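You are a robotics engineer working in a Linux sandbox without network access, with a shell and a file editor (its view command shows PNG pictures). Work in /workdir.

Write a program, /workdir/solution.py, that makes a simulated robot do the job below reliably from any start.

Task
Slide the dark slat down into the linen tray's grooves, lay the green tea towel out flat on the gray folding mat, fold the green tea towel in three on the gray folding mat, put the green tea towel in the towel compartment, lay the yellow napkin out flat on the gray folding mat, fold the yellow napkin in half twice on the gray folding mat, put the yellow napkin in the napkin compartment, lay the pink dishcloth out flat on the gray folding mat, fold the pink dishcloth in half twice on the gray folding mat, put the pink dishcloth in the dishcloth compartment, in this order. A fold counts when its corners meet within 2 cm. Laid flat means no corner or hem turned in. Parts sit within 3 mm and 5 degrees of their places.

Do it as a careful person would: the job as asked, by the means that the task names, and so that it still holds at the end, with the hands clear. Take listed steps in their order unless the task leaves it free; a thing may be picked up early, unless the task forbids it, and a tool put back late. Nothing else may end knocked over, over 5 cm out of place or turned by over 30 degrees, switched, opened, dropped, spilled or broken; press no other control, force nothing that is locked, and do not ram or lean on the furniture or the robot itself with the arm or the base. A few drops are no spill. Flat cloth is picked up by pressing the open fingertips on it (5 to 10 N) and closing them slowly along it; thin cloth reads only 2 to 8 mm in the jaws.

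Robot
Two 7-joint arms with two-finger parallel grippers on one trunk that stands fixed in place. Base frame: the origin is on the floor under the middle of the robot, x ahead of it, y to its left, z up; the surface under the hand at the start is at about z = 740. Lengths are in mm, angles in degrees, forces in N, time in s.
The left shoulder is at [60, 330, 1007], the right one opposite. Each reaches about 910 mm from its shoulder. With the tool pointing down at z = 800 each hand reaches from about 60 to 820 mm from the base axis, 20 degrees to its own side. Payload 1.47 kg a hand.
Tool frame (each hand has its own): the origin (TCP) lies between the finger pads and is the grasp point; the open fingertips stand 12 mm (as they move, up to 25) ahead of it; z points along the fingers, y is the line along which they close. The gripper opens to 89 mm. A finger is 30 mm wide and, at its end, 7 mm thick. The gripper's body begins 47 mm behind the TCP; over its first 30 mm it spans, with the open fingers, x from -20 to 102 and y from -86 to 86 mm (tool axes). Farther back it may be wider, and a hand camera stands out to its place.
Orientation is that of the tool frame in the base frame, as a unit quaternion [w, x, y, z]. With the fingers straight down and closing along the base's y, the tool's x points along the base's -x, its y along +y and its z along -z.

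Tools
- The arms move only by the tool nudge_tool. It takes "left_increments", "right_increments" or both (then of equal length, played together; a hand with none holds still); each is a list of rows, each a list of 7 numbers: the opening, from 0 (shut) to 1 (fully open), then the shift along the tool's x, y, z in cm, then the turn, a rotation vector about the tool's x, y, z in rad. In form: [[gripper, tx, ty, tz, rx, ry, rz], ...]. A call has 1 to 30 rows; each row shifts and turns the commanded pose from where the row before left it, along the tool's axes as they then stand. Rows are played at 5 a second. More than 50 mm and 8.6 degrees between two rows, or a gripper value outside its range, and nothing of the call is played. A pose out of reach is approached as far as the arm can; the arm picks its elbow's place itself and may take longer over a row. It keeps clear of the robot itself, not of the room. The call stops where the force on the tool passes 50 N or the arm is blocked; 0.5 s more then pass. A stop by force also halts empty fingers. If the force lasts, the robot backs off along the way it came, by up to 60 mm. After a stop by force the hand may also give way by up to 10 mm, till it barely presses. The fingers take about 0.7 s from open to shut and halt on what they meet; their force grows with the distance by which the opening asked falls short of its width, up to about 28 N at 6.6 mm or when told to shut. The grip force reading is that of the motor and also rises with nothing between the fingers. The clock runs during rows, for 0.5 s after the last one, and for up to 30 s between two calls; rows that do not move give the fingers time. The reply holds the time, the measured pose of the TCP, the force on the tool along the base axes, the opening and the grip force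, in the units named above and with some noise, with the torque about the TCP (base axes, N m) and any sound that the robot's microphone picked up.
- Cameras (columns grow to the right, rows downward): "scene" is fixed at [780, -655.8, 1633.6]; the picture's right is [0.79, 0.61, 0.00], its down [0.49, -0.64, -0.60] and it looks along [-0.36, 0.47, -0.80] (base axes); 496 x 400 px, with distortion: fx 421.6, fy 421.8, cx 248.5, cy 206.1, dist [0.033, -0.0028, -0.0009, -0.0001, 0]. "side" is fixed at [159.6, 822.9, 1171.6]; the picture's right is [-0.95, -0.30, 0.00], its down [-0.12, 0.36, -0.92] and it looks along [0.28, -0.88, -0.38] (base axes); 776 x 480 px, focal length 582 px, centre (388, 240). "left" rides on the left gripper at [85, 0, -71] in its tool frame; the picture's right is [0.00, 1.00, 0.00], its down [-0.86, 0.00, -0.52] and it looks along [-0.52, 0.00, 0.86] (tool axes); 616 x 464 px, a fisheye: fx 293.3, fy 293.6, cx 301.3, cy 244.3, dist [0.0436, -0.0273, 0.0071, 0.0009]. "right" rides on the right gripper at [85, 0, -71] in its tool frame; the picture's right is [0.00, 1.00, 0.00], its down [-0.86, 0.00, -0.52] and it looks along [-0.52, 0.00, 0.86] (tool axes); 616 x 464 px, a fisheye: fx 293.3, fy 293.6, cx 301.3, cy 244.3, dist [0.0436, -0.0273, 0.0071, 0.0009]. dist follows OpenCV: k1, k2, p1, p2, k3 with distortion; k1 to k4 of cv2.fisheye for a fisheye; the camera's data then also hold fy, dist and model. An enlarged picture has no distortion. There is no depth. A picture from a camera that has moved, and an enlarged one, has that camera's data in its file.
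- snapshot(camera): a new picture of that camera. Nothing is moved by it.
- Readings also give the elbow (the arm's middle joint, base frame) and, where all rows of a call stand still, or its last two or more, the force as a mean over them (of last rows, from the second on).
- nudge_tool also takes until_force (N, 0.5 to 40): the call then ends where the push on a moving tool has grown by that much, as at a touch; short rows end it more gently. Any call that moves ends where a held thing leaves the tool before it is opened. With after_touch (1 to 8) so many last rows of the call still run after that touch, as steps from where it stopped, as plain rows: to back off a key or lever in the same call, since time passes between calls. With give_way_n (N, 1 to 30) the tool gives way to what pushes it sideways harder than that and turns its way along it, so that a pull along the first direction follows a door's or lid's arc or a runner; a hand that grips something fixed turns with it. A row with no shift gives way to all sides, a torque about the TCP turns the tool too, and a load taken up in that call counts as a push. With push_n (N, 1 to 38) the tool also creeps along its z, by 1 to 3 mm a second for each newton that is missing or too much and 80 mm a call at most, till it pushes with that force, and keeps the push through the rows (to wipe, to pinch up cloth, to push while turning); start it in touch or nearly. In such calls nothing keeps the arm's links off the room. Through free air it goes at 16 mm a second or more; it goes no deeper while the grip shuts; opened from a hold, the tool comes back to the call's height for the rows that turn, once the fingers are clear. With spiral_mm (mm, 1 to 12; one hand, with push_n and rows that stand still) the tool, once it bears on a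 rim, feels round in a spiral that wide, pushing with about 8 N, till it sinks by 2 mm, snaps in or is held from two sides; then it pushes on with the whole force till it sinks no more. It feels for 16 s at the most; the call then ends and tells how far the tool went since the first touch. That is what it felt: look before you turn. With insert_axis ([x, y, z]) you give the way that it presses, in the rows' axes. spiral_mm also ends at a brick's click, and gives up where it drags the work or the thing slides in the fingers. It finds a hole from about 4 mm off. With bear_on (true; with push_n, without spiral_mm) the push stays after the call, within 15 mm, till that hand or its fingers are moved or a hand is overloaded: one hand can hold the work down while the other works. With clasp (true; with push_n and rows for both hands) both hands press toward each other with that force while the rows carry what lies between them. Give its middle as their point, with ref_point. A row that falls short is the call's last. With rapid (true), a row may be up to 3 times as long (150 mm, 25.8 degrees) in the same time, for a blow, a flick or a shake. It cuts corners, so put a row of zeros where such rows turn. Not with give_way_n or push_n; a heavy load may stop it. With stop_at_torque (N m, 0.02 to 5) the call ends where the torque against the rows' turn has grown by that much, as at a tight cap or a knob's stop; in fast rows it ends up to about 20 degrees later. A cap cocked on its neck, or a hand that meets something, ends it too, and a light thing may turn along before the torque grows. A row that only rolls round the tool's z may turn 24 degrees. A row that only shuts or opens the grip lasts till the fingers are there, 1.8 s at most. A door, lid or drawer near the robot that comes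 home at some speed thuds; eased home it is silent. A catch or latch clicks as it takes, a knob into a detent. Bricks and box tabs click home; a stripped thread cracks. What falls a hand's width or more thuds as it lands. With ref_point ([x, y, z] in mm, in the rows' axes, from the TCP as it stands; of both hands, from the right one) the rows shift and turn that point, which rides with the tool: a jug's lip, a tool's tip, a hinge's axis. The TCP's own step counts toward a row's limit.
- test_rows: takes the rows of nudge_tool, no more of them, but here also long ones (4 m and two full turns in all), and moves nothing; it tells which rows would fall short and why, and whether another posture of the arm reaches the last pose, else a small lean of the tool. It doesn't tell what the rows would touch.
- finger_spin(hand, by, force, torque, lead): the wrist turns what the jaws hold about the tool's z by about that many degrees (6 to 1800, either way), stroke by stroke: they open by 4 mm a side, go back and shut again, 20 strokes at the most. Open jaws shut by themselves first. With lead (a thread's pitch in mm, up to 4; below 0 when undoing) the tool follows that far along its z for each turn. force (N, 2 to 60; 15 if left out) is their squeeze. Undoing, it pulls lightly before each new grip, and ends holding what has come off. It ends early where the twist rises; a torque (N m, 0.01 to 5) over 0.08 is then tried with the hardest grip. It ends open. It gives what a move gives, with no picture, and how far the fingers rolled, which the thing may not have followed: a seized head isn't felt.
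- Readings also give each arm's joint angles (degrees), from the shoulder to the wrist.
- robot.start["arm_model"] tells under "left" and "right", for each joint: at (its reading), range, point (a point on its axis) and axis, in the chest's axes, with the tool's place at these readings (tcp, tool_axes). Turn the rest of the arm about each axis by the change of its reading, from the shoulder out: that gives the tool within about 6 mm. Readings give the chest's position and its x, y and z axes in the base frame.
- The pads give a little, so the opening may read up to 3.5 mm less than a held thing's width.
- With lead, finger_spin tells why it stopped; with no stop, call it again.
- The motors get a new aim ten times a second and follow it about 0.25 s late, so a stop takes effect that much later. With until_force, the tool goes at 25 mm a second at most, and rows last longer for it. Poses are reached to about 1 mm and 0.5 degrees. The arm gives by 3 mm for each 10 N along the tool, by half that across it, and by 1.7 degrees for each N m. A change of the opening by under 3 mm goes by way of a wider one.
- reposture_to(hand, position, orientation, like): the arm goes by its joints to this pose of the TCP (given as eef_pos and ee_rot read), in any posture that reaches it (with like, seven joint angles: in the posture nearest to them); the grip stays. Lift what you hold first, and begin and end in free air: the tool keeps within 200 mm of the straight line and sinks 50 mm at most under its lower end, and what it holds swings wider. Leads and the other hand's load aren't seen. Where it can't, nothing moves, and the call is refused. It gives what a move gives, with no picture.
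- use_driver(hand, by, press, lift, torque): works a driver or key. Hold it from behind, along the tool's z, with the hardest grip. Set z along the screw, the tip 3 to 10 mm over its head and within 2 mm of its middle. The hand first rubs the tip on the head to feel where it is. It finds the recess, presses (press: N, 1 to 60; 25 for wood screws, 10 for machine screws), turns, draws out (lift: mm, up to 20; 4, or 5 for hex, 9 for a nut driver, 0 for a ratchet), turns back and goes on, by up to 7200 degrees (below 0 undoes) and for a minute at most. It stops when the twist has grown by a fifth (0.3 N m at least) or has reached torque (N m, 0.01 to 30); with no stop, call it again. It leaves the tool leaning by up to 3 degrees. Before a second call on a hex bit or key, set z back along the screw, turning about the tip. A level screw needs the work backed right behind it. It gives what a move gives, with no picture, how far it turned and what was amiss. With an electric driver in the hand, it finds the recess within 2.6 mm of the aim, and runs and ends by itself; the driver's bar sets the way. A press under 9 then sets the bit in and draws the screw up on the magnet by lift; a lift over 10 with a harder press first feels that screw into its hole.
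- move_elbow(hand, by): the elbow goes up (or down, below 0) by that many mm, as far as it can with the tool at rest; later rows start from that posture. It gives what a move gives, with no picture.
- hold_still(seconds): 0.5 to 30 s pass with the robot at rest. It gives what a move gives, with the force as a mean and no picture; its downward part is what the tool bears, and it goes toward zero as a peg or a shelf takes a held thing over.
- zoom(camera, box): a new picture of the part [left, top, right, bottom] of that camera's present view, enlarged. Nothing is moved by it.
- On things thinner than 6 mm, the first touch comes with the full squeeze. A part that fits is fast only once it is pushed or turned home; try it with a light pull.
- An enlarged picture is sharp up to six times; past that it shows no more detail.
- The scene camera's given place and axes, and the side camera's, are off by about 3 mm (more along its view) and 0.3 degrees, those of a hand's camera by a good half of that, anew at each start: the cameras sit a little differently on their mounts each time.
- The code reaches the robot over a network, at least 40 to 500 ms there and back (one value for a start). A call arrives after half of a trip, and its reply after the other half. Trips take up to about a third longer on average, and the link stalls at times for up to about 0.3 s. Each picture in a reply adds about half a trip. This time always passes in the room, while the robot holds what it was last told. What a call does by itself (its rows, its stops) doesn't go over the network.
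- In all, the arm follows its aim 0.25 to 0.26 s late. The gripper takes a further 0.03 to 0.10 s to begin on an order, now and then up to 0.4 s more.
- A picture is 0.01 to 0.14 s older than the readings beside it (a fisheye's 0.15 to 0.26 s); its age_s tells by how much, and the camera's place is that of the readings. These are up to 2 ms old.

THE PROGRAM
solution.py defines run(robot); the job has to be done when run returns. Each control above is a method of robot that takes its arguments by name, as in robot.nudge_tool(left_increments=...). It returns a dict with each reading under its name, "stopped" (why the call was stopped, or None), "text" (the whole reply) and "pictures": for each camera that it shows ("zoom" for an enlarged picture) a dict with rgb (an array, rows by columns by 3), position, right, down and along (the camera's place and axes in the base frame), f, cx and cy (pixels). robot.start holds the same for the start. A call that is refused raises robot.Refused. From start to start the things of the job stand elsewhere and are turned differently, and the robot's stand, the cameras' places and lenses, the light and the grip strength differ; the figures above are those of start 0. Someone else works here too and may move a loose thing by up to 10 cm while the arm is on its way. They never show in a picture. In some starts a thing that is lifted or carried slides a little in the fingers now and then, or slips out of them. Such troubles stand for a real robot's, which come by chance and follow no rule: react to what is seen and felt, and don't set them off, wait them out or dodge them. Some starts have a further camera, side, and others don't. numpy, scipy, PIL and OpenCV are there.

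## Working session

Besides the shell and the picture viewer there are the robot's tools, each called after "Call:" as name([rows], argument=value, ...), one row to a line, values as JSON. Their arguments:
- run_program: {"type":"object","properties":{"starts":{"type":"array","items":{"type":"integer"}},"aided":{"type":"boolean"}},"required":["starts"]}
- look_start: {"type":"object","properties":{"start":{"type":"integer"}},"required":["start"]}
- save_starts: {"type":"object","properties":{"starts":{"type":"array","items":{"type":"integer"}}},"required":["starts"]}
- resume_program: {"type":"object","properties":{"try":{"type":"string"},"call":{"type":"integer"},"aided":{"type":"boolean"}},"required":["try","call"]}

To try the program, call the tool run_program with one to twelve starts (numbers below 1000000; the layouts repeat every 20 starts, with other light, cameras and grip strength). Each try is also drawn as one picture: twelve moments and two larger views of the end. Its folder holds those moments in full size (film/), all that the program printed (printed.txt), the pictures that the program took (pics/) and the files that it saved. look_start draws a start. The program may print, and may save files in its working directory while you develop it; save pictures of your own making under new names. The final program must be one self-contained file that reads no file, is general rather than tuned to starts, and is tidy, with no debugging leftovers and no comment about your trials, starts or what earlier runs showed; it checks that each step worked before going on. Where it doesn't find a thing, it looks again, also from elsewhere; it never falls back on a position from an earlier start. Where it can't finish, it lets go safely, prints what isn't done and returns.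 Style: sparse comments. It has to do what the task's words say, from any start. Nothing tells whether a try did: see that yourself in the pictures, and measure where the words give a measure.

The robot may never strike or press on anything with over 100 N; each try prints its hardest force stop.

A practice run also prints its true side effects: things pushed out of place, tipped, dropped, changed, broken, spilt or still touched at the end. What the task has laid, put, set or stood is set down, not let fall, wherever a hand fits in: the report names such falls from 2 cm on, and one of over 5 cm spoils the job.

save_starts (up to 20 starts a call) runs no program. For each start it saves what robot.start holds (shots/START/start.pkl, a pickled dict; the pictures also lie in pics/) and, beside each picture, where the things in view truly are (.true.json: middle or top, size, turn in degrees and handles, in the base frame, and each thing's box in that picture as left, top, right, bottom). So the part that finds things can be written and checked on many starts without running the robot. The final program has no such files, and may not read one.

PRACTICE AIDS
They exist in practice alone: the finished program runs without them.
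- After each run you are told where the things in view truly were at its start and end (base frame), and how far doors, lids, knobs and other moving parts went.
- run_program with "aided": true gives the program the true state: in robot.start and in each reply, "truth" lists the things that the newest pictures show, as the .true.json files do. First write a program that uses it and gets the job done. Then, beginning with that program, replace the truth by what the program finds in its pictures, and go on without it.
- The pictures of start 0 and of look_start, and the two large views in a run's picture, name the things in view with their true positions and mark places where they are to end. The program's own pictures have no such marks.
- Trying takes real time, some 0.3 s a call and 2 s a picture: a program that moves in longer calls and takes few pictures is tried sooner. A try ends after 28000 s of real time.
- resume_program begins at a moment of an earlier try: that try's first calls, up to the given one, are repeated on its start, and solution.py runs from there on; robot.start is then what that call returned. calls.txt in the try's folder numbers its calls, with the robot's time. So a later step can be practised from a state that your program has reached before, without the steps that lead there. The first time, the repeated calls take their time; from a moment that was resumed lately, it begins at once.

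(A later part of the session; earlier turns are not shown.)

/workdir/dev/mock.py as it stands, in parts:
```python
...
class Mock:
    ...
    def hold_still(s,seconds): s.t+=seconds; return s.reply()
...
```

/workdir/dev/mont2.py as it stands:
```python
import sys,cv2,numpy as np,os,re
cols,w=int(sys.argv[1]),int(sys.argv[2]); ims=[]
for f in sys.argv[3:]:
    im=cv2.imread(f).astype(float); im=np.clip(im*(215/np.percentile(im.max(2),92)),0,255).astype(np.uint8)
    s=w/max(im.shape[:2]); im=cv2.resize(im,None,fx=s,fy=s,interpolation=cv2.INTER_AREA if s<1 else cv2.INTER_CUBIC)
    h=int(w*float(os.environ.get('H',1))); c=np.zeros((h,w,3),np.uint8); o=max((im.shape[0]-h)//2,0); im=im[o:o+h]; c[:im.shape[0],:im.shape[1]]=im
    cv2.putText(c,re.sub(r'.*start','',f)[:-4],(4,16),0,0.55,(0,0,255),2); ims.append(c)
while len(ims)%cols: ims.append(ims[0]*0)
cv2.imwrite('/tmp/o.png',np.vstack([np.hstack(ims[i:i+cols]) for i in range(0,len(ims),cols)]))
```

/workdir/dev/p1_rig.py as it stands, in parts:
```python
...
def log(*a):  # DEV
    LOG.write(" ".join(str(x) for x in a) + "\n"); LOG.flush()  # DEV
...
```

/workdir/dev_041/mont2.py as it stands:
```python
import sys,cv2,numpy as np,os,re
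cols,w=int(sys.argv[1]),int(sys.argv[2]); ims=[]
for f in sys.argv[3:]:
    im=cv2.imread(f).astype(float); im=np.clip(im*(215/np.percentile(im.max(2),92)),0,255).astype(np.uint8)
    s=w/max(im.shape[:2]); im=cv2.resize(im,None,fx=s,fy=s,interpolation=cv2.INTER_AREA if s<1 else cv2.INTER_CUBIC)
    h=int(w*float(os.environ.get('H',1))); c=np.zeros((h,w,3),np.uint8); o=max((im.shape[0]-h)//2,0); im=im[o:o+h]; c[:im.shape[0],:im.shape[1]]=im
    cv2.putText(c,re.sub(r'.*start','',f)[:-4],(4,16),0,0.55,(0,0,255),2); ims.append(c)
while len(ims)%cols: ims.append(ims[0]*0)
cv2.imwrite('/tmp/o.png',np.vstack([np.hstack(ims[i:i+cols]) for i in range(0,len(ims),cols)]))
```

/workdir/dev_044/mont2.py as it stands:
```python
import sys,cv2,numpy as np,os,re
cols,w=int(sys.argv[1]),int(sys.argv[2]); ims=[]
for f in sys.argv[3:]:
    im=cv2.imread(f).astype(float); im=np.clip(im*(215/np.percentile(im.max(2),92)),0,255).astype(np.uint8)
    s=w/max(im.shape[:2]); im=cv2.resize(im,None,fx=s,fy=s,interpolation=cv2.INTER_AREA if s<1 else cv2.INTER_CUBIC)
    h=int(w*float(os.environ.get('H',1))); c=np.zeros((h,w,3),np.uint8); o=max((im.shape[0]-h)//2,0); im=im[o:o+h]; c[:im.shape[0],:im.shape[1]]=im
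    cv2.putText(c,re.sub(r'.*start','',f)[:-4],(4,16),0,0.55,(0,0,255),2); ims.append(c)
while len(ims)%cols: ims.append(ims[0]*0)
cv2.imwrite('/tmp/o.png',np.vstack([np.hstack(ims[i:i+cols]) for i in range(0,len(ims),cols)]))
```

View /tmp/o.png

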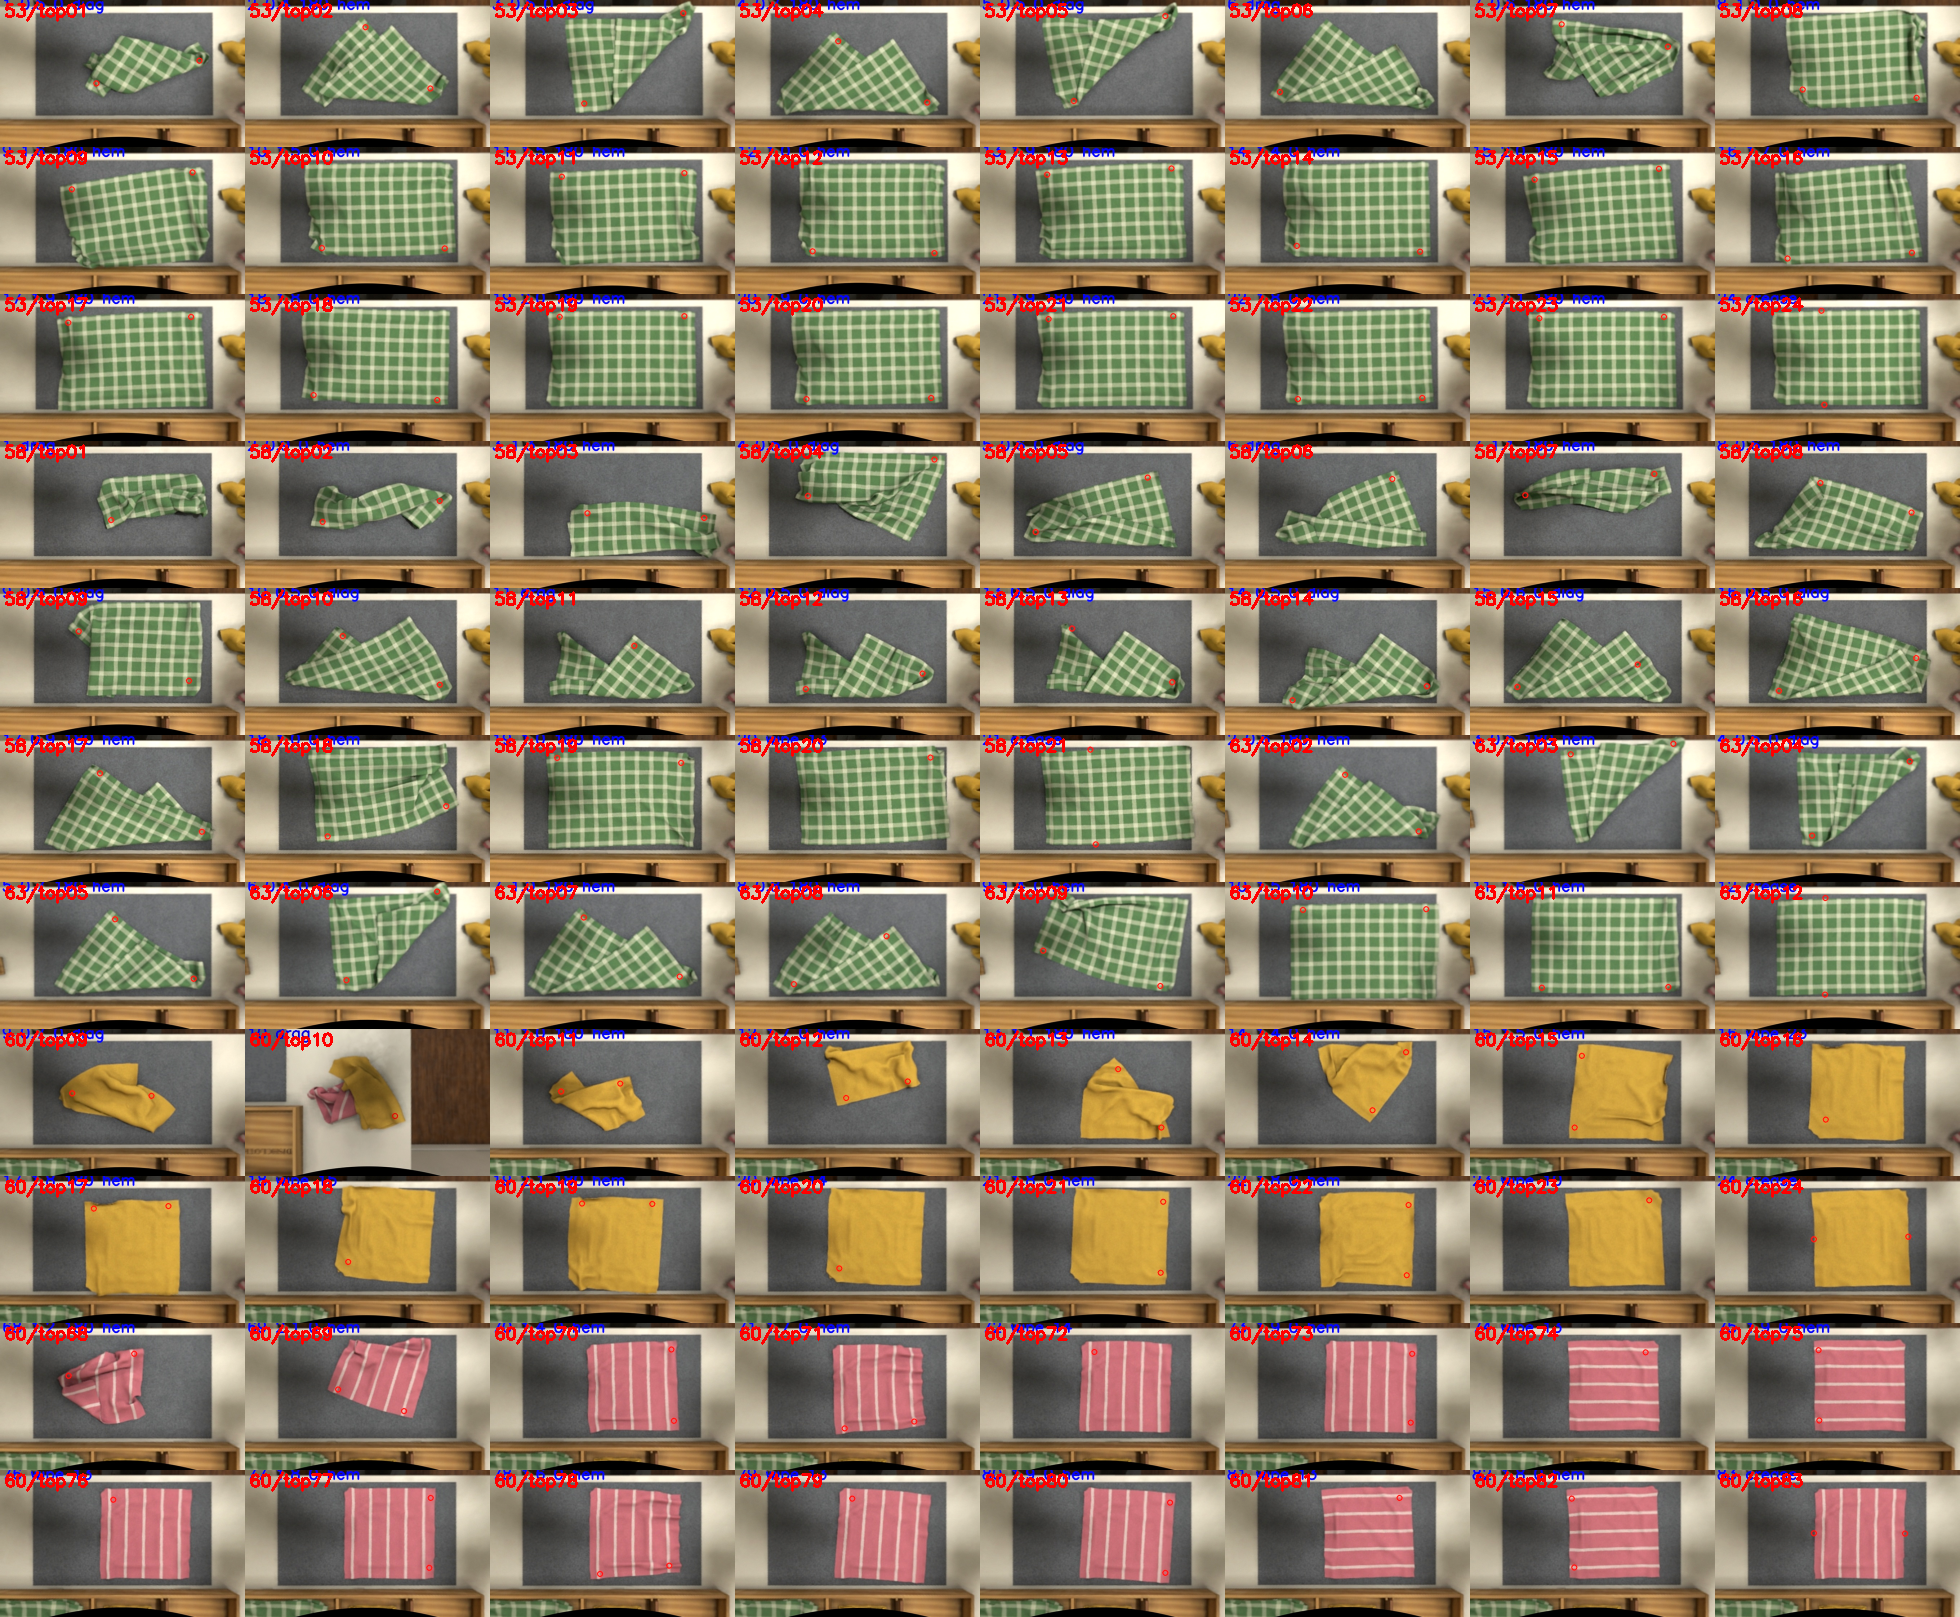

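```bash
cd /workdir; cp -r dev dev_045; cp solution.py dev_045/solution_045.py; cat > solution.py <<'E'
import time
def run(robot):
    t=time.time(); print("begin", round(t%10000))
    robot.hold_still(seconds=5)
    print("end", round(time.time()%10000), round(time.time()-t,1))
E
awk '/^SAVE 9 /{f=1} f{print} /^SAVE 10/{exit}' runs/045_start60/log.txt | cut -c1-230; grep -B2 -A12 -m1 "SETBACK" runs/045_start57/log.txt | cut -c1-250
```

```text
SAVE 9 0.7 0 diag
  261.5 n5 l [411, 12, 834, 178, 0, 0, 36] err [-1.4, -2.1, 1.2, -0.1] F [-0.3, -0.2, -0.4] w 36.4 q [67, 10, -25, 125, 6, 46, 37] | r [405, -208, 834, -182, 0, 0, 36] err [-1.0, 0.3, -0.8, 0.2] F [0.3, 0.7, 0.1] w 35.7 q [-18, -1
  263.5 n7 l [411, 12, 743, 178, 0, 0, 36] err [-0.0, 0.4, 1.5, -0.1] F [-0.8, -0.1, 2.6] w 36.4 q [66, 22, -23, 128, 15, 33, 29] | r [405, -208, 743, -182, 0, 0, 36] err [1.2, -0.3, 1.0, 0.1] F [-0.5, -0.8, 3.8] w 36.0 q [-20, 6,
PRESS [('left', np.float64(2.6)), ('right', np.float64(3.8))]
  265.9 n9 l [411, -7, 750, 178, 0, 0, 0] err [0.5, 1.3, 0.7, 0.1] F [0.0, -0.0, 0.1] w 2.0 q [66, 23, -22, 125, 15, 35, 32] | r [406, -189, 751, -182, 0, 0, 0] err [0.0, 0.3, -0.7, 0.1] F [0.0, 0.1, -0.0] w 1.8 q [-18, 6, 39, 149
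PINCH [('left', 2.0), ('right', 1.8)]
  267.9 n7 l [395, 21, 1003, 180, 0, 0, 0] err [1.4, 1.7, -0.6, -0.3] F [-0.9, 0.3, -0.8] w 2.0 q [68, -5, -24, 112, -2, 73, 44] | r [396, -157, 1003, -180, 0, 0, 0] err [-0.3, -0.7, -0.6, -0.3] F [-0.1, -0.1, -1.3] w 1.8 q [-15, 
  269.8 n11 l [395, 86, 1003, 180, 0, 0, 0] err [0.2, -42.6, 1.5, -0.4] F [-0.2, -2.0, -0.1] w 2.0 q [67, -8, -24, 115, -4, 73, 44] | r [396, -222, 1003, -180, 0, 0, 0] err [-0.2, 42.3, -0.5, -0.3] F [0.1, 1.7, -0.2] w 1.8 q [-15,
STRETCH 220 2.5 True 2.0 1.8
  271.5 n6 l [216, 101, 1003, 180, -25, 0, 0] err [1.5, 0.7, -0.2, -0.1] F [0.2, -1.9, 0.4] w 2.0 q [67, -26, -23, 130, 9, 91, 47] | r [217, -119, 1003, -180, -25, 0, 0] err [1.2, -0.3, -0.6, 0.1] F [0.7, 1.8, -0.6] w 1.8 q [-6, -
  275.5 n16 l [483, 92, 748, 180, 0, 0, 0] err [0.4, 0.6, 0.6, -0.2] F [0.3, 0.7, 0.6] w 2.0 q [57, 24, -27, 125, 18, 36, 16] | r [483, -108, 748, -180, 0, 0, 0] err [0.4, -1.0, -1.3, 0.1] F [0.0, -0.7, -0.2] w 1.8 q [-10, 26, 37,
  276.9 n4 l [483, 92, 743, 180, 0, 0, 0] err [0.6, 0.5, 2.7, -0.3] F [-0.6, 0.1, 3.4] w 2.0 q [56, 24, -27, 125, 19, 35, 16] | r [483, -108, 743, -180, 0, 0, 0] err [0.4, -0.8, 1.3, 0.1] F [-1.4, -0.8, 4.4] w 1.8 q [-9, 26, 36, 1
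PRESS [('left', np.float64(3.4)), ('right', np.float64(4.4))]
  279.3 n9 l [482, 125, 822, 180, 0, 0, 42] err [0.8, 1.7, 1.5, -0.3] F [-0.2, -1.7, -1.3] w 41.9 q [57, 11, -32, 126, 8, 44, 20] | r [484, -141, 822, -180, 0, 0, 42] err [-0.9, -1.0, -0.8, 0.1] F [-0.6, 0.0, -0.4] w 41.3 q [-19, 
  281.2 n6 r [331, -68, 1040, -180, 12, 0, 89] err [-0.2, -1.2, 0.2, 0.0] F [1.1, -0.2, 0.0] w 88.6 q [-6, -40, 41, 129, 20, 73, 26] | l [400, 290, 980, 180, 0, 0, 42] err [0.4, 1.6, 1.8, -0.1] F [0.8, 0.1, -0.7] w 42.3 q [48, -32
  283.9 n6 l [450, 230, 1040, 180, 12, 0, 89] err [0.6, 0.2, 0.9, 0.0] F [1.3, -0.9, 0.5] w 88.1 q [50, -29, -27, 128, -19, 68, 30] | r [450, -370, 1040, -180, 12, 0, 89] err [0.4, -1.9, 0.5, 0.0] F [-0.9, 0.4, 0.8] w 88.6 q [-17,
  286.4 n4 l [450, 410, 1040, 180, 12, 0, 89] err [0.6, 1.1, 1.3, 0.0] F [-0.6, -0.2, 0.1] w 88.1 q [43, -38, -42, 128, -27, 72, 11] | r [400, -370, 980, -180, 0, 0, 89] err [-0.3, -0.9, -1.2, 0.0] F [0.6, -0.7, 0.1] w 88.6 q [-18
  289.2 n0 l [450, 410, 1040, 180, 12, 0, 89] err [-0.4, 0.4, -0.3, -0.2] F [0.0, -0.1, -0.3] w 88.1 q [-13, -26, 0, 130, 2, 65, -14] STOP reposture // 
LOOK yellow area 22930.0 True [100. 224. 121. 215.] misfit 13.3 [ 7.  9.  8. 13.] [519. 414.] yaw 6
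TRAY [ 3.5 -1.7] 0.2 0.99
STATE yellow None 289
SAVE 10 drag
  71.5 n3 l [400, 440, 980, 180, 0, 0, 89] err [0.5, 2.2, 1.9, 0.0] F [0.0, -0.6, 0.5] w 88.9 q [46, -40, -50, 131, -31, 79, 10] 
  73.0 n27 r [400, -339, 1231, -37, 0, 0, 0] err [-63.5, -124.9, -170.1, 177.2] F [-0.7, 0.1, -0.3] w 0.2 q [-10, -34, -11, 128, -7, 86, 21] STOP stopped in row 4 (right hand): the held thing left the tool; the commanded pose is now the measured one 
SETBACK stopped in row 4 (right hand): the held thing left the tool; the commanded pose is now the measured one
  74.1 n2 l [400, 440, 983, 180, 0, 0, 89] err [0.4, 2.2, 2.1, 0.0] F [0.1, -0.2, 0.2] w 88.9 q [46, -40, -50, 131, -30, 80, 10] | r [337, -464, 1064, 141, 0, 0, 40] err [-0.3, -0.1, -0.3, -0.0] F [-0.4, -0.8, -0.4] w 40.1 q [-10, -34, -11, 127, -7, 
  75.2 n2 l [400, 440, 983, 180, 0, 0, 89] err [0.4, 2.1, 2.0, 0.0] F [-0.0, 0.0, -0.1] w 88.9 q [46, -40, -50, 131, -30, 80, 10] 
  76.3 n2 r [337, -464, 1064, 141, 0, 0, 40] err [-0.3, -0.1, -0.3, -0.0] F [-0.2, 0.2, -0.1] w 40.1 q [-10, -34, -11, 127, -7, 86, 21] 
  83.1 n30 r [383, -395, 1002, -94, 0, 0, 40] err [-0.7, -2.7, 1.4, 5.1] F [0.2, -1.0, 0.7] w 40.1 q [-150, -110, 24, 122, 67, 155, 176] 
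  84.0 n11 r [400, -370, 980, -180, 0, 0, 40] err [-17.9, -27.7, 24.0, 91.3] F [0.0, -0.5, 0.5] w 40.1 q [-150, -110, 24, 122, 67, 155, 176] STOP astray // right hand out of reach, approached as far as the arm can: row 1 (row 1: the arm would meet th
  85.3 n11 r [400, -370, 980, -180, 0, 0, 40] err [-17.9, -27.7, 24.0, 91.3] F [-0.1, 0.2, -0.1] w 40.1 q [-150, -110, 24, 122, 67, 155, 176] STOP astray // 
  86.8 n4 l [400, 290, 980, 180, 0, 0, 89] err [-0.2, 2.4, 1.1, 0.0] F [0.0, -0.1, -0.1] w 88.9 q [53, -35, -38, 135, -22, 75, 27] 
  88.2 n7 r [330, -68, 1040, -180, 12, 0, 89] err [52.2, -329.8, -36.0, 91.3] F [-0.1, -0.2, -0.7] w 48.0 q [-150, -110, 24, 122, 67, 155, 176] | l [400, 290, 980, 180, 0, 0, 89] err [0.1, 2.6, 1.2, 0.0] F [0.1, -1.0, -0.2] w 88.9 q [53, -35, -38, 13
  89.5 n7 r [330, -68, 1040, -180, 12, 0, 89] err [52.2, -329.8, -36.0, 91.3] F [-0.0, -0.0, -0.2] w 48.0 q [-150, -110, 24, 122, 67, 155, 176] | l [400, 290, 980, 180, 0, 0, 89] err [0.1, 2.6, 1.2, 0.0] F [0.0, -0.2, -0.1] w 88.9 q [53, -35, -38, 13
SETBACK a hand could not get to its place
  91.0 n2 l [400, 293, 984, 180, 0, 0, 89] err [-0.1, -0.2, 0.8, 0.0] F [0.1, -0.3, 0.5] w 88.9 q [53, -35, -38, 134, -21, 76, 26] | r [382, -398, 1007, -89, 0, 0, 89] err [-0.5, 1.2, 0.7, -0.2] F [-0.2, -0.1, -0.1] w 88.8 q [-149, -110, 24, 122, 67,
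  92.1 n2 l [400, 293, 984, 180, 0, 0, 89] err [-0.1, -0.2, 0.8, 0.0] F [0.4, -0.1, -0.3] w 88.9 q [53, -35, -38, 134, -21, 76, 26] 
```

Call:
run_program(starts=[1])

```text
start 1: the program ran to its end; ended at 6 s after 1 calls; force stops 0; side effects: none; picture: runs/046_start1/film.png
truly, at the start (base frame, mm): dark slat middle [500.0, -452.0, 773.0], turned 17.0 degrees; green tea towel middle [374.0, -418.0, 758.0]; gray folding mat top [401.0, -70.0, 743.0], turned -90.0 degrees; towel compartment top [652.0, -314.0, 746.0], turned -90.0 degrees; yellow napkin middle [387.0, 293.0, 759.0]; napkin compartment top [652.0, -53.0, 746.0], turned -90.0 degrees; pink dishcloth middle [540.0, 346.0, 756.0]; dishcloth compartment top [652.0, 131.0, 746.0], turned -90.0 degrees; linen tray middle [652.0, -130.0, 761.0], turned -90.0 degrees; slat stand middle [500.0, -452.0, 751.0], turned 17.0 degrees
truly, at the end (base frame, mm): dark slat middle [500.0, -452.0, 773.0], turned 17.0 degrees; green tea towel middle [374.0, -418.0, 758.0]; gray folding mat top [401.0, -70.0, 743.0], turned -90.0 degrees; towel compartment top [652.0, -314.0, 746.0], turned -90.0 degrees; yellow napkin middle [387.0, 293.0, 759.0]; napkin compartment top [652.0, -53.0, 746.0], turned -90.0 degrees; pink dishcloth middle [540.0, 346.0, 756.0]; dishcloth compartment top [652.0, 131.0, 746.0], turned -90.0 degrees; linen tray middle [652.0, -130.0, 761.0], turned -90.0 degrees; slat stand middle [500.0, -452.0, 751.0], turned 17.0 degrees
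begin 1267
end 1271 4.4
```

Call:
run_program(starts=[2])

```text
start 2: the program ran to its end; ended at 6 s after 1 calls; force stops 0; side effects: none; picture: runs/047_start2/film.png
truly, at the start (base frame, mm): dark slat middle [499.0, -445.0, 773.0], turned -2.0 degrees; green tea towel middle [374.0, -418.0, 758.0]; gray folding mat top [401.0, -70.0, 743.0], turned -90.0 degrees; towel compartment top [652.0, -314.0, 746.0], turned -90.0 degrees; yellow napkin middle [387.0, 293.0, 759.0]; napkin compartment top [652.0, -53.0, 746.0], turned -90.0 degrees; pink dishcloth middle [540.0, 346.0, 756.0]; dishcloth compartment top [652.0, 131.0, 746.0], turned -90.0 degrees; linen tray middle [652.0, -130.0, 761.0], turned -90.0 degrees; slat stand middle [499.0, -445.0, 751.0], turned -2.0 degrees
truly, at the end (base frame, mm): dark slat middle [499.0, -445.0, 773.0], turned -2.0 degrees; green tea towel middle [374.0, -418.0, 758.0]; gray folding mat top [401.0, -70.0, 743.0], turned -90.0 degrees; towel compartment top [652.0, -314.0, 746.0], turned -90.0 degrees; yellow napkin middle [387.0, 293.0, 759.0]; napkin compartment top [652.0, -53.0, 746.0], turned -90.0 degrees; pink dishcloth middle [540.0, 346.0, 756.0]; dishcloth compartment top [652.0, 131.0, 746.0], turned -90.0 degrees; linen tray middle [652.0, -130.0, 761.0], turned -90.0 degrees; slat stand middle [499.0, -445.0, 751.0], turned -2.0 degrees
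begin 1369
end 1373 3.6
```

```bash
cd /workdir; cp dev_045/solution_045.py solution.py; cat > /tmp/p.py <<'E'
import sys,glob,re
for d in sorted(glob.glob('/workdir/runs/045_start*')):
    s=d.split('start')[-1]; out=[]; 
    for l in open(d+'/log.txt'):
        p=l.split()
        if l.startswith('STATE') and p[2]!='None': out.append('<%s%s>'%(p[1][0],p[2]))
        if l.startswith('SAVE'):
            t=p[2] if not p[2][0].isdigit() else p[4]
            out.append(' %s%s'%(p[1],{'drag':'D','diag':'x','hem':'h','wipe':'w','crease':'C','edge':'E','iron':'i','STOWED':'S'}[t]))
        if l.startswith('PINCH'):
            w=[float(x) for x in re.findall(r"', ([-\d.]+)",l)]
            if max(w)>2.6 or min(w)<0.7: out.append('('+'/'.join('%.0f'%x for x in w)+')')
    print(s,''.join(out))
E
python3 /tmp/p.py
```

```text
53  0D 1x(8/2) 2h(6/3) 3x(3/2) 4h 5x(4/3) 6D(3) 7h(4/2) 8h 9h(3/3) 10h(3/2) 11h 12h(3/2) 13h(2/3) 14h(3/3) 15h 16h 17h(2/8) 18h(3/2) 19h 20h(3/2) 21h 22h(3/2) 23h<g0> 24C(3/3) 25D 26x(3/2) 27x(3/2) 28D(3) 29x 30h 31h 32h(3/2) 33h(3/3) 34h(3/2) 35h 36h 37h(2/3) 38h(3/2) 39h(3/3) 40h(2/4)<g0> 41C(2/10) 42D(4) 43D(3) 44D 45x(3/4) 46D 47x(2/4) 48h(3/3) 49h(3/2) 50h(3/2) 51h(3/2) 52h(3/2) 53h(3/3) 54h 55h(2/4) 56h 57h(2/3) 58h(4/2) 59D(3) 60x(6/3) 61h(3/4) 62h<g0> 63C 64D(3) 65x 66h(3/3) 67h(3/3) 68h(3/3) 69h(3/3) 70h 71h 72h<g0> 73C(2/3) 74D(3) 75D(3) 76D(3) 77x(4/5) 78x(3/3) 79D 80h(10/3) 81h(3/2) 82h(2/0) 83h(3/3)
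54  0D 1x 2h(3/2) 3h<g0> 4C(2/10)<g1> 5E(6)<g2> 6S 7D 8x 9h(2/3) 10h 11h(2/6) 12h<y0> 13C 14h(4/2) 15x(4/2) 16h 17h<y0> 18C(2/10)<y1> 19E(4) 20i 21D(3) 22D 23h(2/5) 24h 25h 26h<y0> 27C(2/7) 28h(2/3) 29h 30h 31h(2/3)<y0> 32C 33h(3/2) 34h(4/2) 35D(0) 36x 37h 38h(2/7) 39h<y0> 40C(8/2) 41x(0/0)(0/2) 42h 43D 44x 45h 46h(2/3) 47h(3/2)<y0> 48C(3/2) 49h(2/3) 50h 51h(9/4) 52h 53h(2/3)<y0> 54C(9/2) 55h 56h 57h<y0> 58C<y1> 59E(8) 60i 61D 62D(1)(3) 63h(3/3) 64h(6/10) 65h 66h<y0> 67C 68h(2/4) 69h(3/2) 70D 71h 72h 73h 74h<y0> 75C(2/3)<y1> 76E 77i<y2> 78E(12) 79D(3) 80D 81x 82h 83h<y0> 84C<y1> 85E(3) 86i 87D 88h(0/3)(3) 89D(3) 90h(2/3) 91h(2/4) 92h(3/2) 93h 94h
55  0D 1x(3/3) 2x(3/2) 3D(3) 4x(3/4) 5h(2/4) 6h(3/3) 7w<g0> 8C(10/2)<g1> 9E(5)<g2> 10S 11D 12x 13h 14h<y0> 15C<y1> 16E 17i 18D 19D 20D 21h 22h<y0> 23C(2/3) 24h(3/2) 25h 26D 27h 28h 29h<y0> 30C<y1> 31E(4) 32i<y2> 33E(10) 34D 35h(5/3) 36h 37h 38h 39w<y0> 40C(9/3)<y1> 41E(3) 42i<y2> 43E(4) 44D(8) 45D(3) 46D(4) 47D 48D 49x(2/3) 50x(9/3) 51D(3) 52x 53h(3/3) 54h<y0> 55C<y1> 56E(3) 57i<y2> 58E(4)<y3> 59S 60D(3) 61h(3/4) 62h(4/2) 63h(3/4) 64h<p0> 65C(3/3)<p1> 66E(4) 67i 68D(3) 69D(4) 70h(2/3) 71h(3/4) 72x(3/2) 73x(4/3) 74h(4/3) 75h(3/3) 76h(3/3) 77h(2/3) 78h(3/3) 79h 80h(2/3) 81w 82h(2/3) 83w<p0> 84C(3/3)<p1> 85E(10) 86i 87D(5) 88D(3) 89h 90h(2/3) 91w 92h(3/2) 93w 94h(2/3) 95h(6/3) 96h(3/3) 97w<p0> 98C(3/3)<p1> 99E(3) 100i 101D(4) 102D(3)
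56  0D(0)(4) 1x(3/3) 2h(3/2) 3h(3/2)<g0> 4C(3/3)<g1> 5E(10) 6D 7x(3/2) 8D 9x(4/2) 10x(4/3) 11x(3/2) 12x(3/2) 13D(0)(3) 14x 15h(3/3) 16h(3/3)<g0> 17C(8/2)<g1> 18E(7) 19D(3) 20D(3) 21x(3/3) 22h 23h(4/2) 24h(3/3) 25h(2/3) 26h(5/3) 27h(3/2) 28h(2/3) 29h(3/2) 30D 31x(4/3) 32h(3/2) 33h(3/3) 34h 35h 36h 37h(3/2) 38h(3/3) 39h(7/2) 40h(3/4) 41h(3/3) 42h(2/3) 43h(3/2) 44h(3/3) 45h(7/2) 46h(3/3) 47h(2/3) 48h(3/3) 49h(5/2) 50h(8/2) 51h(3/7) 52h(9/3) 53h 54h(6/2) 55h(8/3) 56h(2/3) 57h 58h 59h(3/2) 60h(3/3) 61h(3/2) 62h(3/3) 63h 64h(2/3) 65h(3/2) 66h(2/3) 67h(3/2) 68h(2/3) 69h(2/3) 70h(4/2) 71h(3/3) 72h(4/2) 73h(3/10) 74h(3/3) 75h 76h 77h(3/10) 78h(6/2) 79h(3/10) 80h(4/2) 81h(2/3) 82h(3/4) 83h(3/3) 84h(8/5) 85h(3/2) 86h(3/4) 87h(3/3) 88h(3/3) 89h(3/3)
57  0D
58  0D(0)(4) 1D(4) 2h(2/4) 3h(4/3) 4x(2/4) 5x(3/4) 6D 7h(3/3) 8h(3/3) 9x 10x(3/3) 11D 12x(3/10) 13x(3/10) 14x(3/3) 15x(2/3) 16x(3/3) 17h(4/3) 18h(3/3) 19h 20w<g0> 21C(2/3) 22D 23x(0/2) 24x(2/3) 25x(3/2) 26D(4) 27x(3/3) 28h(3/4) 29h(3/2) 30h 31h 32h(3/3) 33w 34h(2/3) 35h(3/3) 36w 37h<g0> 38C(3/3) 39D(3) 40x 41x(3/3) 42h(3/7) 43h(3/3) 44h(3/3) 45w<g0> 46C(3/3) 47D(3) 48D 49x(4/4) 50h(3/5) 51x(4/4) 52D 53h(4/3) 54h 55w 56h(3/3)<g0> 57C(3/2)<g1> 58E(6)<g2> 59S 60D 61h(2/3) 62h<y0> 63C<y1> 64E(12) 65i<y2> 66E(8) 67D(0) 68D 69h 70h 71h 72h 73w<y0> 74C<y1> 75E(3) 76i<y2> 77E(4) 78D(3) 79x 80h 81h(4/2) 82D 83h<y0> 84C(2/3)<y1> 85E(3) 86i<y2> 87E(5) 88D(3) 89D
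59  0D(4) 1x(8/1) 2h(4/3) 3h(3/3)<g0> 4C(3/2)<g1> 5E(8) 6D(4) 7x(4/2) 8x(4/2) 9D 10x(2/4) 11h(3/4) 12h 13h(2/3) 14h(3/2) 15h(2/3) 16w 17w 18h(3/2) 19w 20h 21w 22h(3/2) 23w 24h<g0> 25C(3/3) 26D 27D(3) 28x(8/2) 29x(2/3) 30x(3/3) 31D(3) 32x(3/3) 33h(2/4) 34h(3/3) 35h(3/2) 36h(3/3) 37h(2/3) 38h(3/2) 39h(2/4) 40h(2/0)(9) 41h(3/3) 42h(3/3) 43h(2/3) 44h(2/0)(4) 45h(3/2) 46h 47h(3/2) 48h 49h 50h 51h(2/3) 52h(2/3) 53h 54h(2/3) 55h 56h(3/2) 57h(2/3) 58h(3/2) 59h(3/9) 60h 61h 62h 63h(3/2) 64h(3/2) 65h(2/3) 66h(2/3) 67h(3/4) 68h 69h 70h(2/3) 71h(3/3) 72h(2/3) 73h 74h(3/3) 75h(3/9) 76h(3/2) 77h(2/3) 78h 79h 80h(3/3) 81h(3/3) 82h(3/3) 83h(3/2) 84h(3/2) 85h(3/3) 86h(2/3) 87h(3/3) 88h(3/2) 89h(3/3)
60  0D 1h(2/3) 2x(6/4) 3h(3/3) 4h(3/2)<g0> 5C(10/10)<g1> 6E(7)<g2> 7S 8D 9x 10D 11h(0/2)(3) 12h(3/2) 13h(3/2) 14h(3/2) 15h 16w 17h 18w 19h 20w 21h 22h 23w<y0> 24C<y1> 25E(4) 26i 27D 28D 29h(0/2) 30h 31h 32w<y0> 33C(3/2) 34h<y0> 35C<y1> 36E(3) 37i 38D 39D 40h 41h(6/2) 42h 43w<y0> 44C(8/2) 45h<y0> 46C(2/11)<y1> 47E(4) 48i<y2> 49E(5) 50D 51x(2/3) 52h<y0> 53C(2/3) 54h<y0> 55C(3/8)<y1> 56E(3) 57i 58D 59h 60h(2/6) 61w<y0> 62C(2/8)<y1> 63E(3) 64i<y2> 65E(8)<y3> 66S 67D(3) 68h(4/3) 69h(2/3) 70h 71h(3/3) 72w 73h(3/2) 74w 75h(3/2) 76w 77h 78h(3/3) 79w 80h 81w 82h(3/2)<p0> 83C(4/3)<p1> 84E(3) 85i 86D(4) 87h(4/4) 88h(9/3) 89x(3/2) 90h(6/4) 91h(3/2) 92h(3/3) 93h(3/2)<p0> 94C(2/4) 95h(10/2) 96h(2/3) 97h(3/2)<p0> 98C(3/3)<p1> 99E(3) 100i<p2> 101E(4) 102D(4) 103D 104h(3/4) 105h 106h(3/3) 107h(3/2)<p0> 108C(3/3)<p1> 109E(4) 110i<p2> 111E(9)<p3> 112S
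61  0D(0)(4) 1x(4/3) 2h 3x(3/3) 4D(0)(8) 5x(3/2) 6h<g0> 7C(2/3) 8D(4) 9x 10x 11h(3/3) 12D(3) 13D(5) 14h(2/3) 15h(2/3) 16h(2/7) 17h(3/2) 18h(3/3) 19w<g0> 20C(2/3) 21D(3) 22x(4/3) 23h(3/2) 24w<g0> 25C 26D(4) 27x(2/4) 28x(3/2) 29x(2/3) 30x 31x(2/9) 32D 33x(10/2) 34x(4/3) 35x(3/3) 36D(3) 37h(4/2) 38h(4/3) 39h(2/3) 40w 41h 42w 43h(2/3) 44h(3/3) 45h(3/3) 46w 47h(2/3) 48w<g0> 49C<g1> 50E(9) 51D(8) 52x(4/3) 53D 54x(4/2) 55x(2/3) 56h(3/2) 57h(3/4) 58h 59h(2/3) 60h(3/3) 61h(2/4) 62h(3/2) 63h(3/4) 64h(3/3) 65h(2/4) 66h(2/3) 67h(3/3) 68h(3/2) 69h 70h 71h(5/2) 72D(7) 73x 74h(3/2) 75h(3/2) 76h 77h(3/3) 78h 79h(3/2) 80h(2/3) 81h(2/3) 82h(3/2) 83h 84h 85h 86h 87h(3/2) 88h 89h(3/2)
62  0D(0)(4) 1x(3/3) 2h(3/3) 3h(3/2)<g0> 4C(3/10)<g1> 5E(6)<g2> 6S 7D 8x(2/3) 9h 10h<y0> 11C(10/2) 12h(2/4) 13h(2/3) 14h(2/3) 15D 16x 17h 18w 19h 20h(2/3) 21h 22h 23h 24w 25h 26w 27h 28h 29h 30h 31h 32h<y0> 33C(3/2)<y1> 34E(9) 35i 36D(4) 37D(3) 38h 39h(3/2) 40x 41h 42h 43h(2/3) 44D 45x 46h 47h 48h 49h 50h<y0> 51C(3/4)<y1> 52E(3) 53i 54D 55x(3/3) 56h(2/4) 57D 58h(0/2)(0) 59D 60D 61D(3) 62h 63x(2/0) 64h<y0> 65C(6/7) 66h 67h 68h 69h(2/3)<y0> 70C<y1> 71E(4) 72i<y2> 73E(10) 74D 75D 76h(2/3) 77x(2/3) 78h 79h 80w<y0> 81C(3/2)<y1> 82E(4) 83i<y2> 84E(4) 85D 86D(3) 87x(3/2) 88h 89h 90D 91x 92h 93h 94w 95h 96w 97h
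63  0D(4) 1x(4/2) 2h(4/2) 3h(3/9) 4x(5/3) 5h(7/2) 6x(3/3) 7h 8h(3/2) 9h(3/3) 10h(3/3) 11h(3/3)<g0> 12C(10/9)<g1> 13E(8)<g2> 14S 15D 16h 17h 18h(2/3) 19h<y0> 20C 21h 22h 23h 24w 25h 26h 27h 28h 29h<y0> 30C<y1> 31E(3) 32i 33D 34h 35h 36w<y0> 37C<y1> 38E 39i 40D 41h(3/2) 42h(3/4) 43h 44h 45h 46w<y0> 47C(2/3) 48h(2/3) 49x 50h(3/2) 51D 52h 53w<y0> 54C<y1> 55E(8) 56i<y2> 57E(3) 58D(3) 59D(3) 60D(4) 61D 62D 63h(3/2) 64h(3/2) 65h(8/2) 66D 67x(2/7) 68x 69h(0/2)(3) 70h 71h 72w 73h 74h 75h 76h 77w 78h 79w 80h 81h 82w 83h 84w 85h<y0> 86C(2/10)<y1> 87E(3) 88i<y2> 89E(4)<y3> 90S 91D(3) 92h(7/5) 93h(2/4) 94h(3/2) 95h(3/3)<p0> 96C(3/3)<p1> 97E(3) 98i<p2> 99E(4) 100D(3) 101D(3) 102h(2/3) 103w<p0> 104C(3/3)<p1> 105E(4) 106i<p2> 107E(4)
64  0D(1)(4) 1x(3/4) 2h(2/8) 3h<g0> 4C(2/3)<g1> 5E(7) 6D 7x(3/3) 8h(2/4) 9h(3/2) 10w 11h<g0> 12C 13D 14x(2/4) 15D(3) 16x 17h 18h(3/2) 19w 20h 21h 22w 23h 24h(3/3) 25w 26h(3/3) 27w 28h 29h(3/2) 30h(3/2)<g0> 31C<g1> 32E 33D 34x(4/3) 35h(5/3) 36h(3/3) 37h(3/3)<g0> 38C 39D(6) 40x(3/5) 41D 42x(4/2) 43h(3/3) 44w 45w<g0> 46C(3/3)<g1> 47E(5)<g2> 48S 49D 50h 51h<y0> 52C(2/10)<y1> 53E(3) 54i<y2> 55E(4) 56D(3) 57D 58h<y0> 59C 60x 61h 62h 63h 64h 65h 66h 67h<y0> 68C(3/2)<y1> 69E(4) 70i<y2> 71E 72D(3) 73D 74h 75h(3/6) 76D 77x(2/3) 78h 79h<y0> 80C(3/2) 81h 82h 83w 84h 85w 86h(2/7) 87h 88h<y0> 89C<y1> 90E(3) 91i<y2> 92E(4) 93D(3) 94D(0) 95h(4/2) 96h(2/3) 97h(10/3)
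```

```bash
cd /workdir/runs; for a in 53:24 58:21 61:25 54:4; do awk -v k=${a##*:} '$1=="SAVE"&&$2==k{f=1} f{print} /^LOOK/{if(f)exit}' 045_start${a%%:*}/log.txt | sed -E 's/ q \[[^]]*\]//g' | cut -c1-260; done; python3 ../dev/mont2.py 4 490 045_start53/near25_fold.jpg 045_start58/near22_fold.jpg 045_start61/near21_fold.jpg 045_start60/near06_fold.jpg
```

```text
SAVE 24 crease
  781.1 n7 l [514, -110, 834, 182, 0, 1, 44] err [-0.5, 0.3, -3.6, -0.5] F [0.1, 0.6, -0.5] w 43.8 | r [293, -117, 834, -178, -2, 1, 44] err [-2.1, -0.8, -0.3, -0.1] F [-0.1, -0.8, 0.6] w 43.5 
  783.4 n7 l [514, -110, 743, 182, 0, 1, 44] err [0.3, 1.0, 0.8, -0.5] F [-1.2, 0.2, 3.4] w 43.8 | r [293, -117, 744, -178, -2, 1, 44] err [-3.9, -0.8, 0.6, -0.1] F [-0.7, 0.2, 4.7] w 44.0 
PRESS [('left', np.float64(3.4)), ('right', np.float64(4.7))]
  786.3 n10 l [514, -86, 751, 182, 0, 1, 0] err [1.9, 1.1, -0.9, -0.3] F [-0.3, 0.3, 0.2] w 2.7 | r [292, -94, 752, -178, -2, 1, 0] err [-4.5, -1.2, -1.2, -0.2] F [-0.1, 0.0, 0.2] w 2.6 
PINCH [('left', 2.7), ('right', 2.6)]
  788.6 n7 l [510, 34, 859, 182, 0, 0, 0] err [0.4, 1.7, -0.6, -0.2] F [0.4, 0.1, 0.1] w 2.7 | r [288, 27, 859, -178, 0, 0, 0] err [-3.7, -0.8, -0.5, -0.1] F [0.2, 0.8, -0.3] w 2.6 
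  791.3 n9 l [506, 139, 751, 182, 0, 0, 0] err [3.2, 2.1, -1.7, -0.2] F [0.7, 1.3, 3.1] w 2.7 | r [285, 132, 751, -178, 0, 0, 0] err [-4.6, -1.7, -1.2, -0.1] F [-0.7, -0.1, 4.3] w 2.6 
  793.8 n8 l [505, 175, 832, 182, 0, 0, 24] err [1.0, 3.0, -1.9, -0.2] F [-0.1, 0.1, -0.3] w 23.6 | r [284, 168, 832, -178, 0, 0, 24] err [-2.3, -3.2, -2.1, -0.1] F [-0.6, -0.1, -0.2] w 24.5 
  796.6 n10 l [327, 90, 1040, 180, 12, 0, 89] err [1.6, 2.1, 1.8, -0.3] F [0.8, -0.7, 0.1] w 88.6 | r [400, -370, 980, -180, 0, 0, 24] err [-2.5, 0.4, 0.3, -0.2] F [0.4, 0.1, -0.4] w 24.5 
LOOK green area 42120.0 True [157. 275. 149. 274.] misfit 12.6 [10.  4. 13.  1.] [398.  82.] yaw 2
SAVE 21 crease
  667.5 n7 l [287, -103, 834, 183, 0, 1, 44] err [-3.7, -0.6, -0.9, -0.3] F [-0.2, -0.6, -0.2] w 43.1 | r [510, -90, 834, -177, 0, 1, 44] err [-1.3, -1.0, -0.7, 0.1] F [0.2, -0.1, -0.2] w 43.5 
  669.9 n7 l [287, -103, 743, 183, 0, 1, 44] err [0.5, -1.5, 1.4, -0.3] F [-0.1, 0.3, 2.8] w 43.1 | r [510, -90, 743, -177, 0, 1, 44] err [-0.5, 2.2, 1.1, -0.2] F [-0.9, -1.4, 3.8] w 44.5 
PRESS [('left', np.float64(2.8)), ('right', np.float64(3.8))]
  673.6 n10 l [285, -80, 751, 183, 0, 1, 0] err [-0.3, -0.1, -1.8, -0.2] F [0.1, 0.0, 0.0] w 2.2 | r [509, -67, 751, -177, 0, 1, 0] err [0.6, 1.7, -0.7, 0.2] F [0.1, -0.1, 0.0] w 3.0 
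PINCH [('left', 2.2), ('right', 3.0)]
  675.9 n7 l [278, 41, 859, 183, 0, 0, 0] err [-0.6, -1.0, -1.2, -0.3] F [-0.7, 0.7, -0.2] w 2.2 | r [501, 54, 859, -177, 0, 0, 0] err [-0.9, 1.0, -0.9, 0.2] F [0.6, -0.5, 0.2] w 3.0 
  678.6 n9 l [272, 146, 751, 183, -6, 5, 0] err [-0.0, -0.7, 0.6, -0.4] F [-0.6, -0.9, 0.3] w 2.2 | r [495, 159, 751, -177, 0, 0, 0] err [-0.4, 0.5, -2.4, 0.2] F [-0.9, -0.2, -0.7] w 3.0 
  681.2 n8 l [270, 182, 833, 183, -6, 5, 24] err [-0.2, -1.1, -0.1, -0.2] F [0.3, -0.1, 0.0] w 24.7 | r [493, 195, 830, -177, 0, 0, 24] err [0.1, 1.2, -0.9, 0.1] F [1.0, -0.5, 1.0] w 23.8 
  684.3 n10 l [316, 107, 1040, 180, 12, 0, 89] err [-0.7, 0.4, 0.1, -0.2] F [0.6, 0.2, -0.2] w 88.9 | r [400, -370, 980, -180, 0, 0, 24] err [1.3, -1.1, -1.9, 0.3] F [0.3, 0.1, 0.0] w 23.8 
LOOK green area 42619.0 True [159. 274. 154. 269.] misfit 10.1 [10.  4.  6.  7.] [387. 100.] yaw 1
SAVE 25 crease
  736.7 n7 l [290, -103, 834, 181, 0, 1, 44] err [-0.8, 1.5, 1.8, -0.3] F [0.6, 0.8, 0.3] w 44.0 | r [517, -99, 834, -179, 0, 1, 44] err [-1.8, -1.1, -0.6, 0.3] F [-0.1, -0.2, 0.1] w 44.1 
  739.0 n7 l [290, -103, 743, 181, 0, 1, 44] err [0.2, 0.9, 1.4, -0.3] F [-0.0, -0.4, 0.9] w 44.0 | r [517, -99, 743, -179, 0, 1, 44] err [-1.4, 1.6, 1.2, 0.0] F [-1.7, 0.4, 3.6] w 44.1 
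  740.4 n3 l [290, -103, 741, 181, 0, 1, 44] err [0.3, -0.8, 2.9, -0.4] F [-1.0, 0.8, 3.0] w 44.4 | r [517, -99, 743, -179, 0, 1, 44] err [-1.4, 1.6, 1.2, 0.0] F [-2.0, 0.2, 4.0] w 44.1 
PRESS [('left', np.float64(3.0)), ('right', np.float64(4.0))]
  743.3 n10 l [289, -79, 749, 181, 0, 1, 0] err [0.2, -0.5, 0.5, -0.1] F [0.0, 0.0, 0.3] w 2.3 | r [517, -76, 751, -179, 0, 1, 0] err [-1.7, 1.1, -0.7, 0.0] F [0.2, -0.0, 0.1] w 2.4 
PINCH [('left', 2.3), ('right', 2.4)]
  745.6 n7 l [287, 43, 861, 181, 0, 0, 0] err [0.7, -1.4, 1.8, -0.2] F [0.4, -0.2, 0.3] w 2.3 | r [515, 47, 861, -179, 0, 0, 0] err [-1.9, 1.0, -1.7, -0.2] F [-0.2, 0.8, 0.5] w 2.4 
  749.0 n9 l [285, 150, 751, 181, -5, 4, 0] err [1.9, -1.2, -0.6, -0.2] F [1.9, 0.9, 2.6] w 2.3 | r [513, 154, 751, -179, 0, 0, 0] err [-1.6, 0.4, -1.2, -0.1] F [-0.7, 0.2, 1.5] w 2.4 
  751.5 n8 l [285, 186, 834, 181, -5, 4, 24] err [0.3, -0.8, -0.2, -0.2] F [-0.3, -0.1, 0.5] w 23.6 | r [512, 190, 832, -179, 0, 0, 24] err [1.4, -0.8, -0.6, -0.2] F [0.8, -0.3, 1.0] w 23.5 
  754.3 n10 l [330, 107, 1040, 180, 12, 0, 89] err [-1.4, 0.2, 0.2, -0.1] F [0.9, 0.2, 0.0] w 89.0 | r [400, -370, 980, -180, 0, 0, 24] err [-1.6, 0.6, -7.0, 0.2] F [-0.5, -0.6, -0.4] w 23.5 
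LOOK green area 42661.0 True [157. 274. 153. 275.] misfit 8.5 [6. 8. 8. 5.] [406. 119.] yaw 10
SAVE 4 crease
  177.3 n7 l [298, -108, 834, 178, 0, 1, 44] err [1.1, -0.8, 2.1, -0.1] F [0.8, -0.5, 0.6] w 43.5 | r [525, -114, 834, -182, 0, 1, 44] err [-2.1, 1.5, 1.3, 0.0] F [0.3, -0.5, 0.0] w 43.6 
  179.4 n7 l [298, -108, 743, 178, 0, 1, 44] err [0.1, 0.1, 1.7, -0.1] F [-0.3, -0.1, 0.2] w 43.5 | r [525, -114, 743, -182, 0, 1, 44] err [-2.6, 0.6, 1.9, 0.0] F [-0.0, 0.2, 0.3] w 43.6 
  180.8 n3 l [298, -108, 741, 178, 0, 1, 44] err [-0.0, -0.3, 3.2, 0.0] F [0.8, 0.2, 3.5] w 43.5 | r [525, -114, 741, -182, 0, 1, 44] err [-1.6, 0.8, 3.2, 0.0] F [-1.2, -0.1, 3.0] w 44.0 
PRESS [('left', np.float64(3.5)), ('right', np.float64(3.0))]
  184.0 n10 l [299, -85, 749, 178, 0, 1, 0] err [-0.4, 0.5, 1.4, -0.3] F [-0.1, 0.5, 0.6] w 2.3 | r [526, -91, 749, -182, 0, 1, 0] err [-1.5, 0.8, 0.4, 0.2] F [0.1, 0.0, 0.1] w 9.7 
PINCH [('left', 2.3), ('right', 9.7)]
  186.3 n7 l [302, 38, 861, 178, 0, 0, 0] err [1.2, 1.5, -1.1, -0.3] F [0.4, 0.5, -0.1] w 2.3 | r [529, 32, 861, -182, 0, 0, 0] err [-3.2, 3.0, 0.5, 0.3] F [-0.2, 0.9, -0.3] w 9.7 
  188.8 n9 l [305, 146, 751, 178, -2, 1, 0] err [2.2, 0.4, 1.8, 0.0] F [0.7, -0.9, 4.7] w 2.3 | r [532, 140, 751, -182, 0, 0, 0] err [-1.7, -0.4, 1.0, 0.3] F [-0.3, 0.2, 0.0] w 9.7 
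  191.3 n8 l [306, 182, 831, 178, -2, 1, 24] err [-0.3, 2.7, 1.3, -0.1] F [1.5, 0.2, -0.8] w 23.9 | r [533, 175, 830, -182, 0, 0, 24] err [-1.1, 0.4, 0.3, 0.3] F [0.1, 0.1, -0.6] w 23.3 
  194.0 n10 l [347, 98, 1040, 180, 12, 0, 89] err [1.5, -1.9, 1.2, 0.0] F [-0.2, 0.1, -0.7] w 88.8 | r [400, -370, 980, -180, 0, 0, 24] err [2.1, -1.8, -4.4, 0.0] F [0.0, -0.3, 0.9] w 23.3 
  196.5 n0 r [402, -371, 976, -180, 0, 0, 24] err [0.3, 0.6, 0.3, 0.2] F [-0.2, -0.1, -0.2] w 23.3 STOP reposture // 
LOOK green area 38581.0 True [270. 141. 269. 143.] misfit 4.3 [3. 4. 0. 3.] [413.  97.] yaw -2
```

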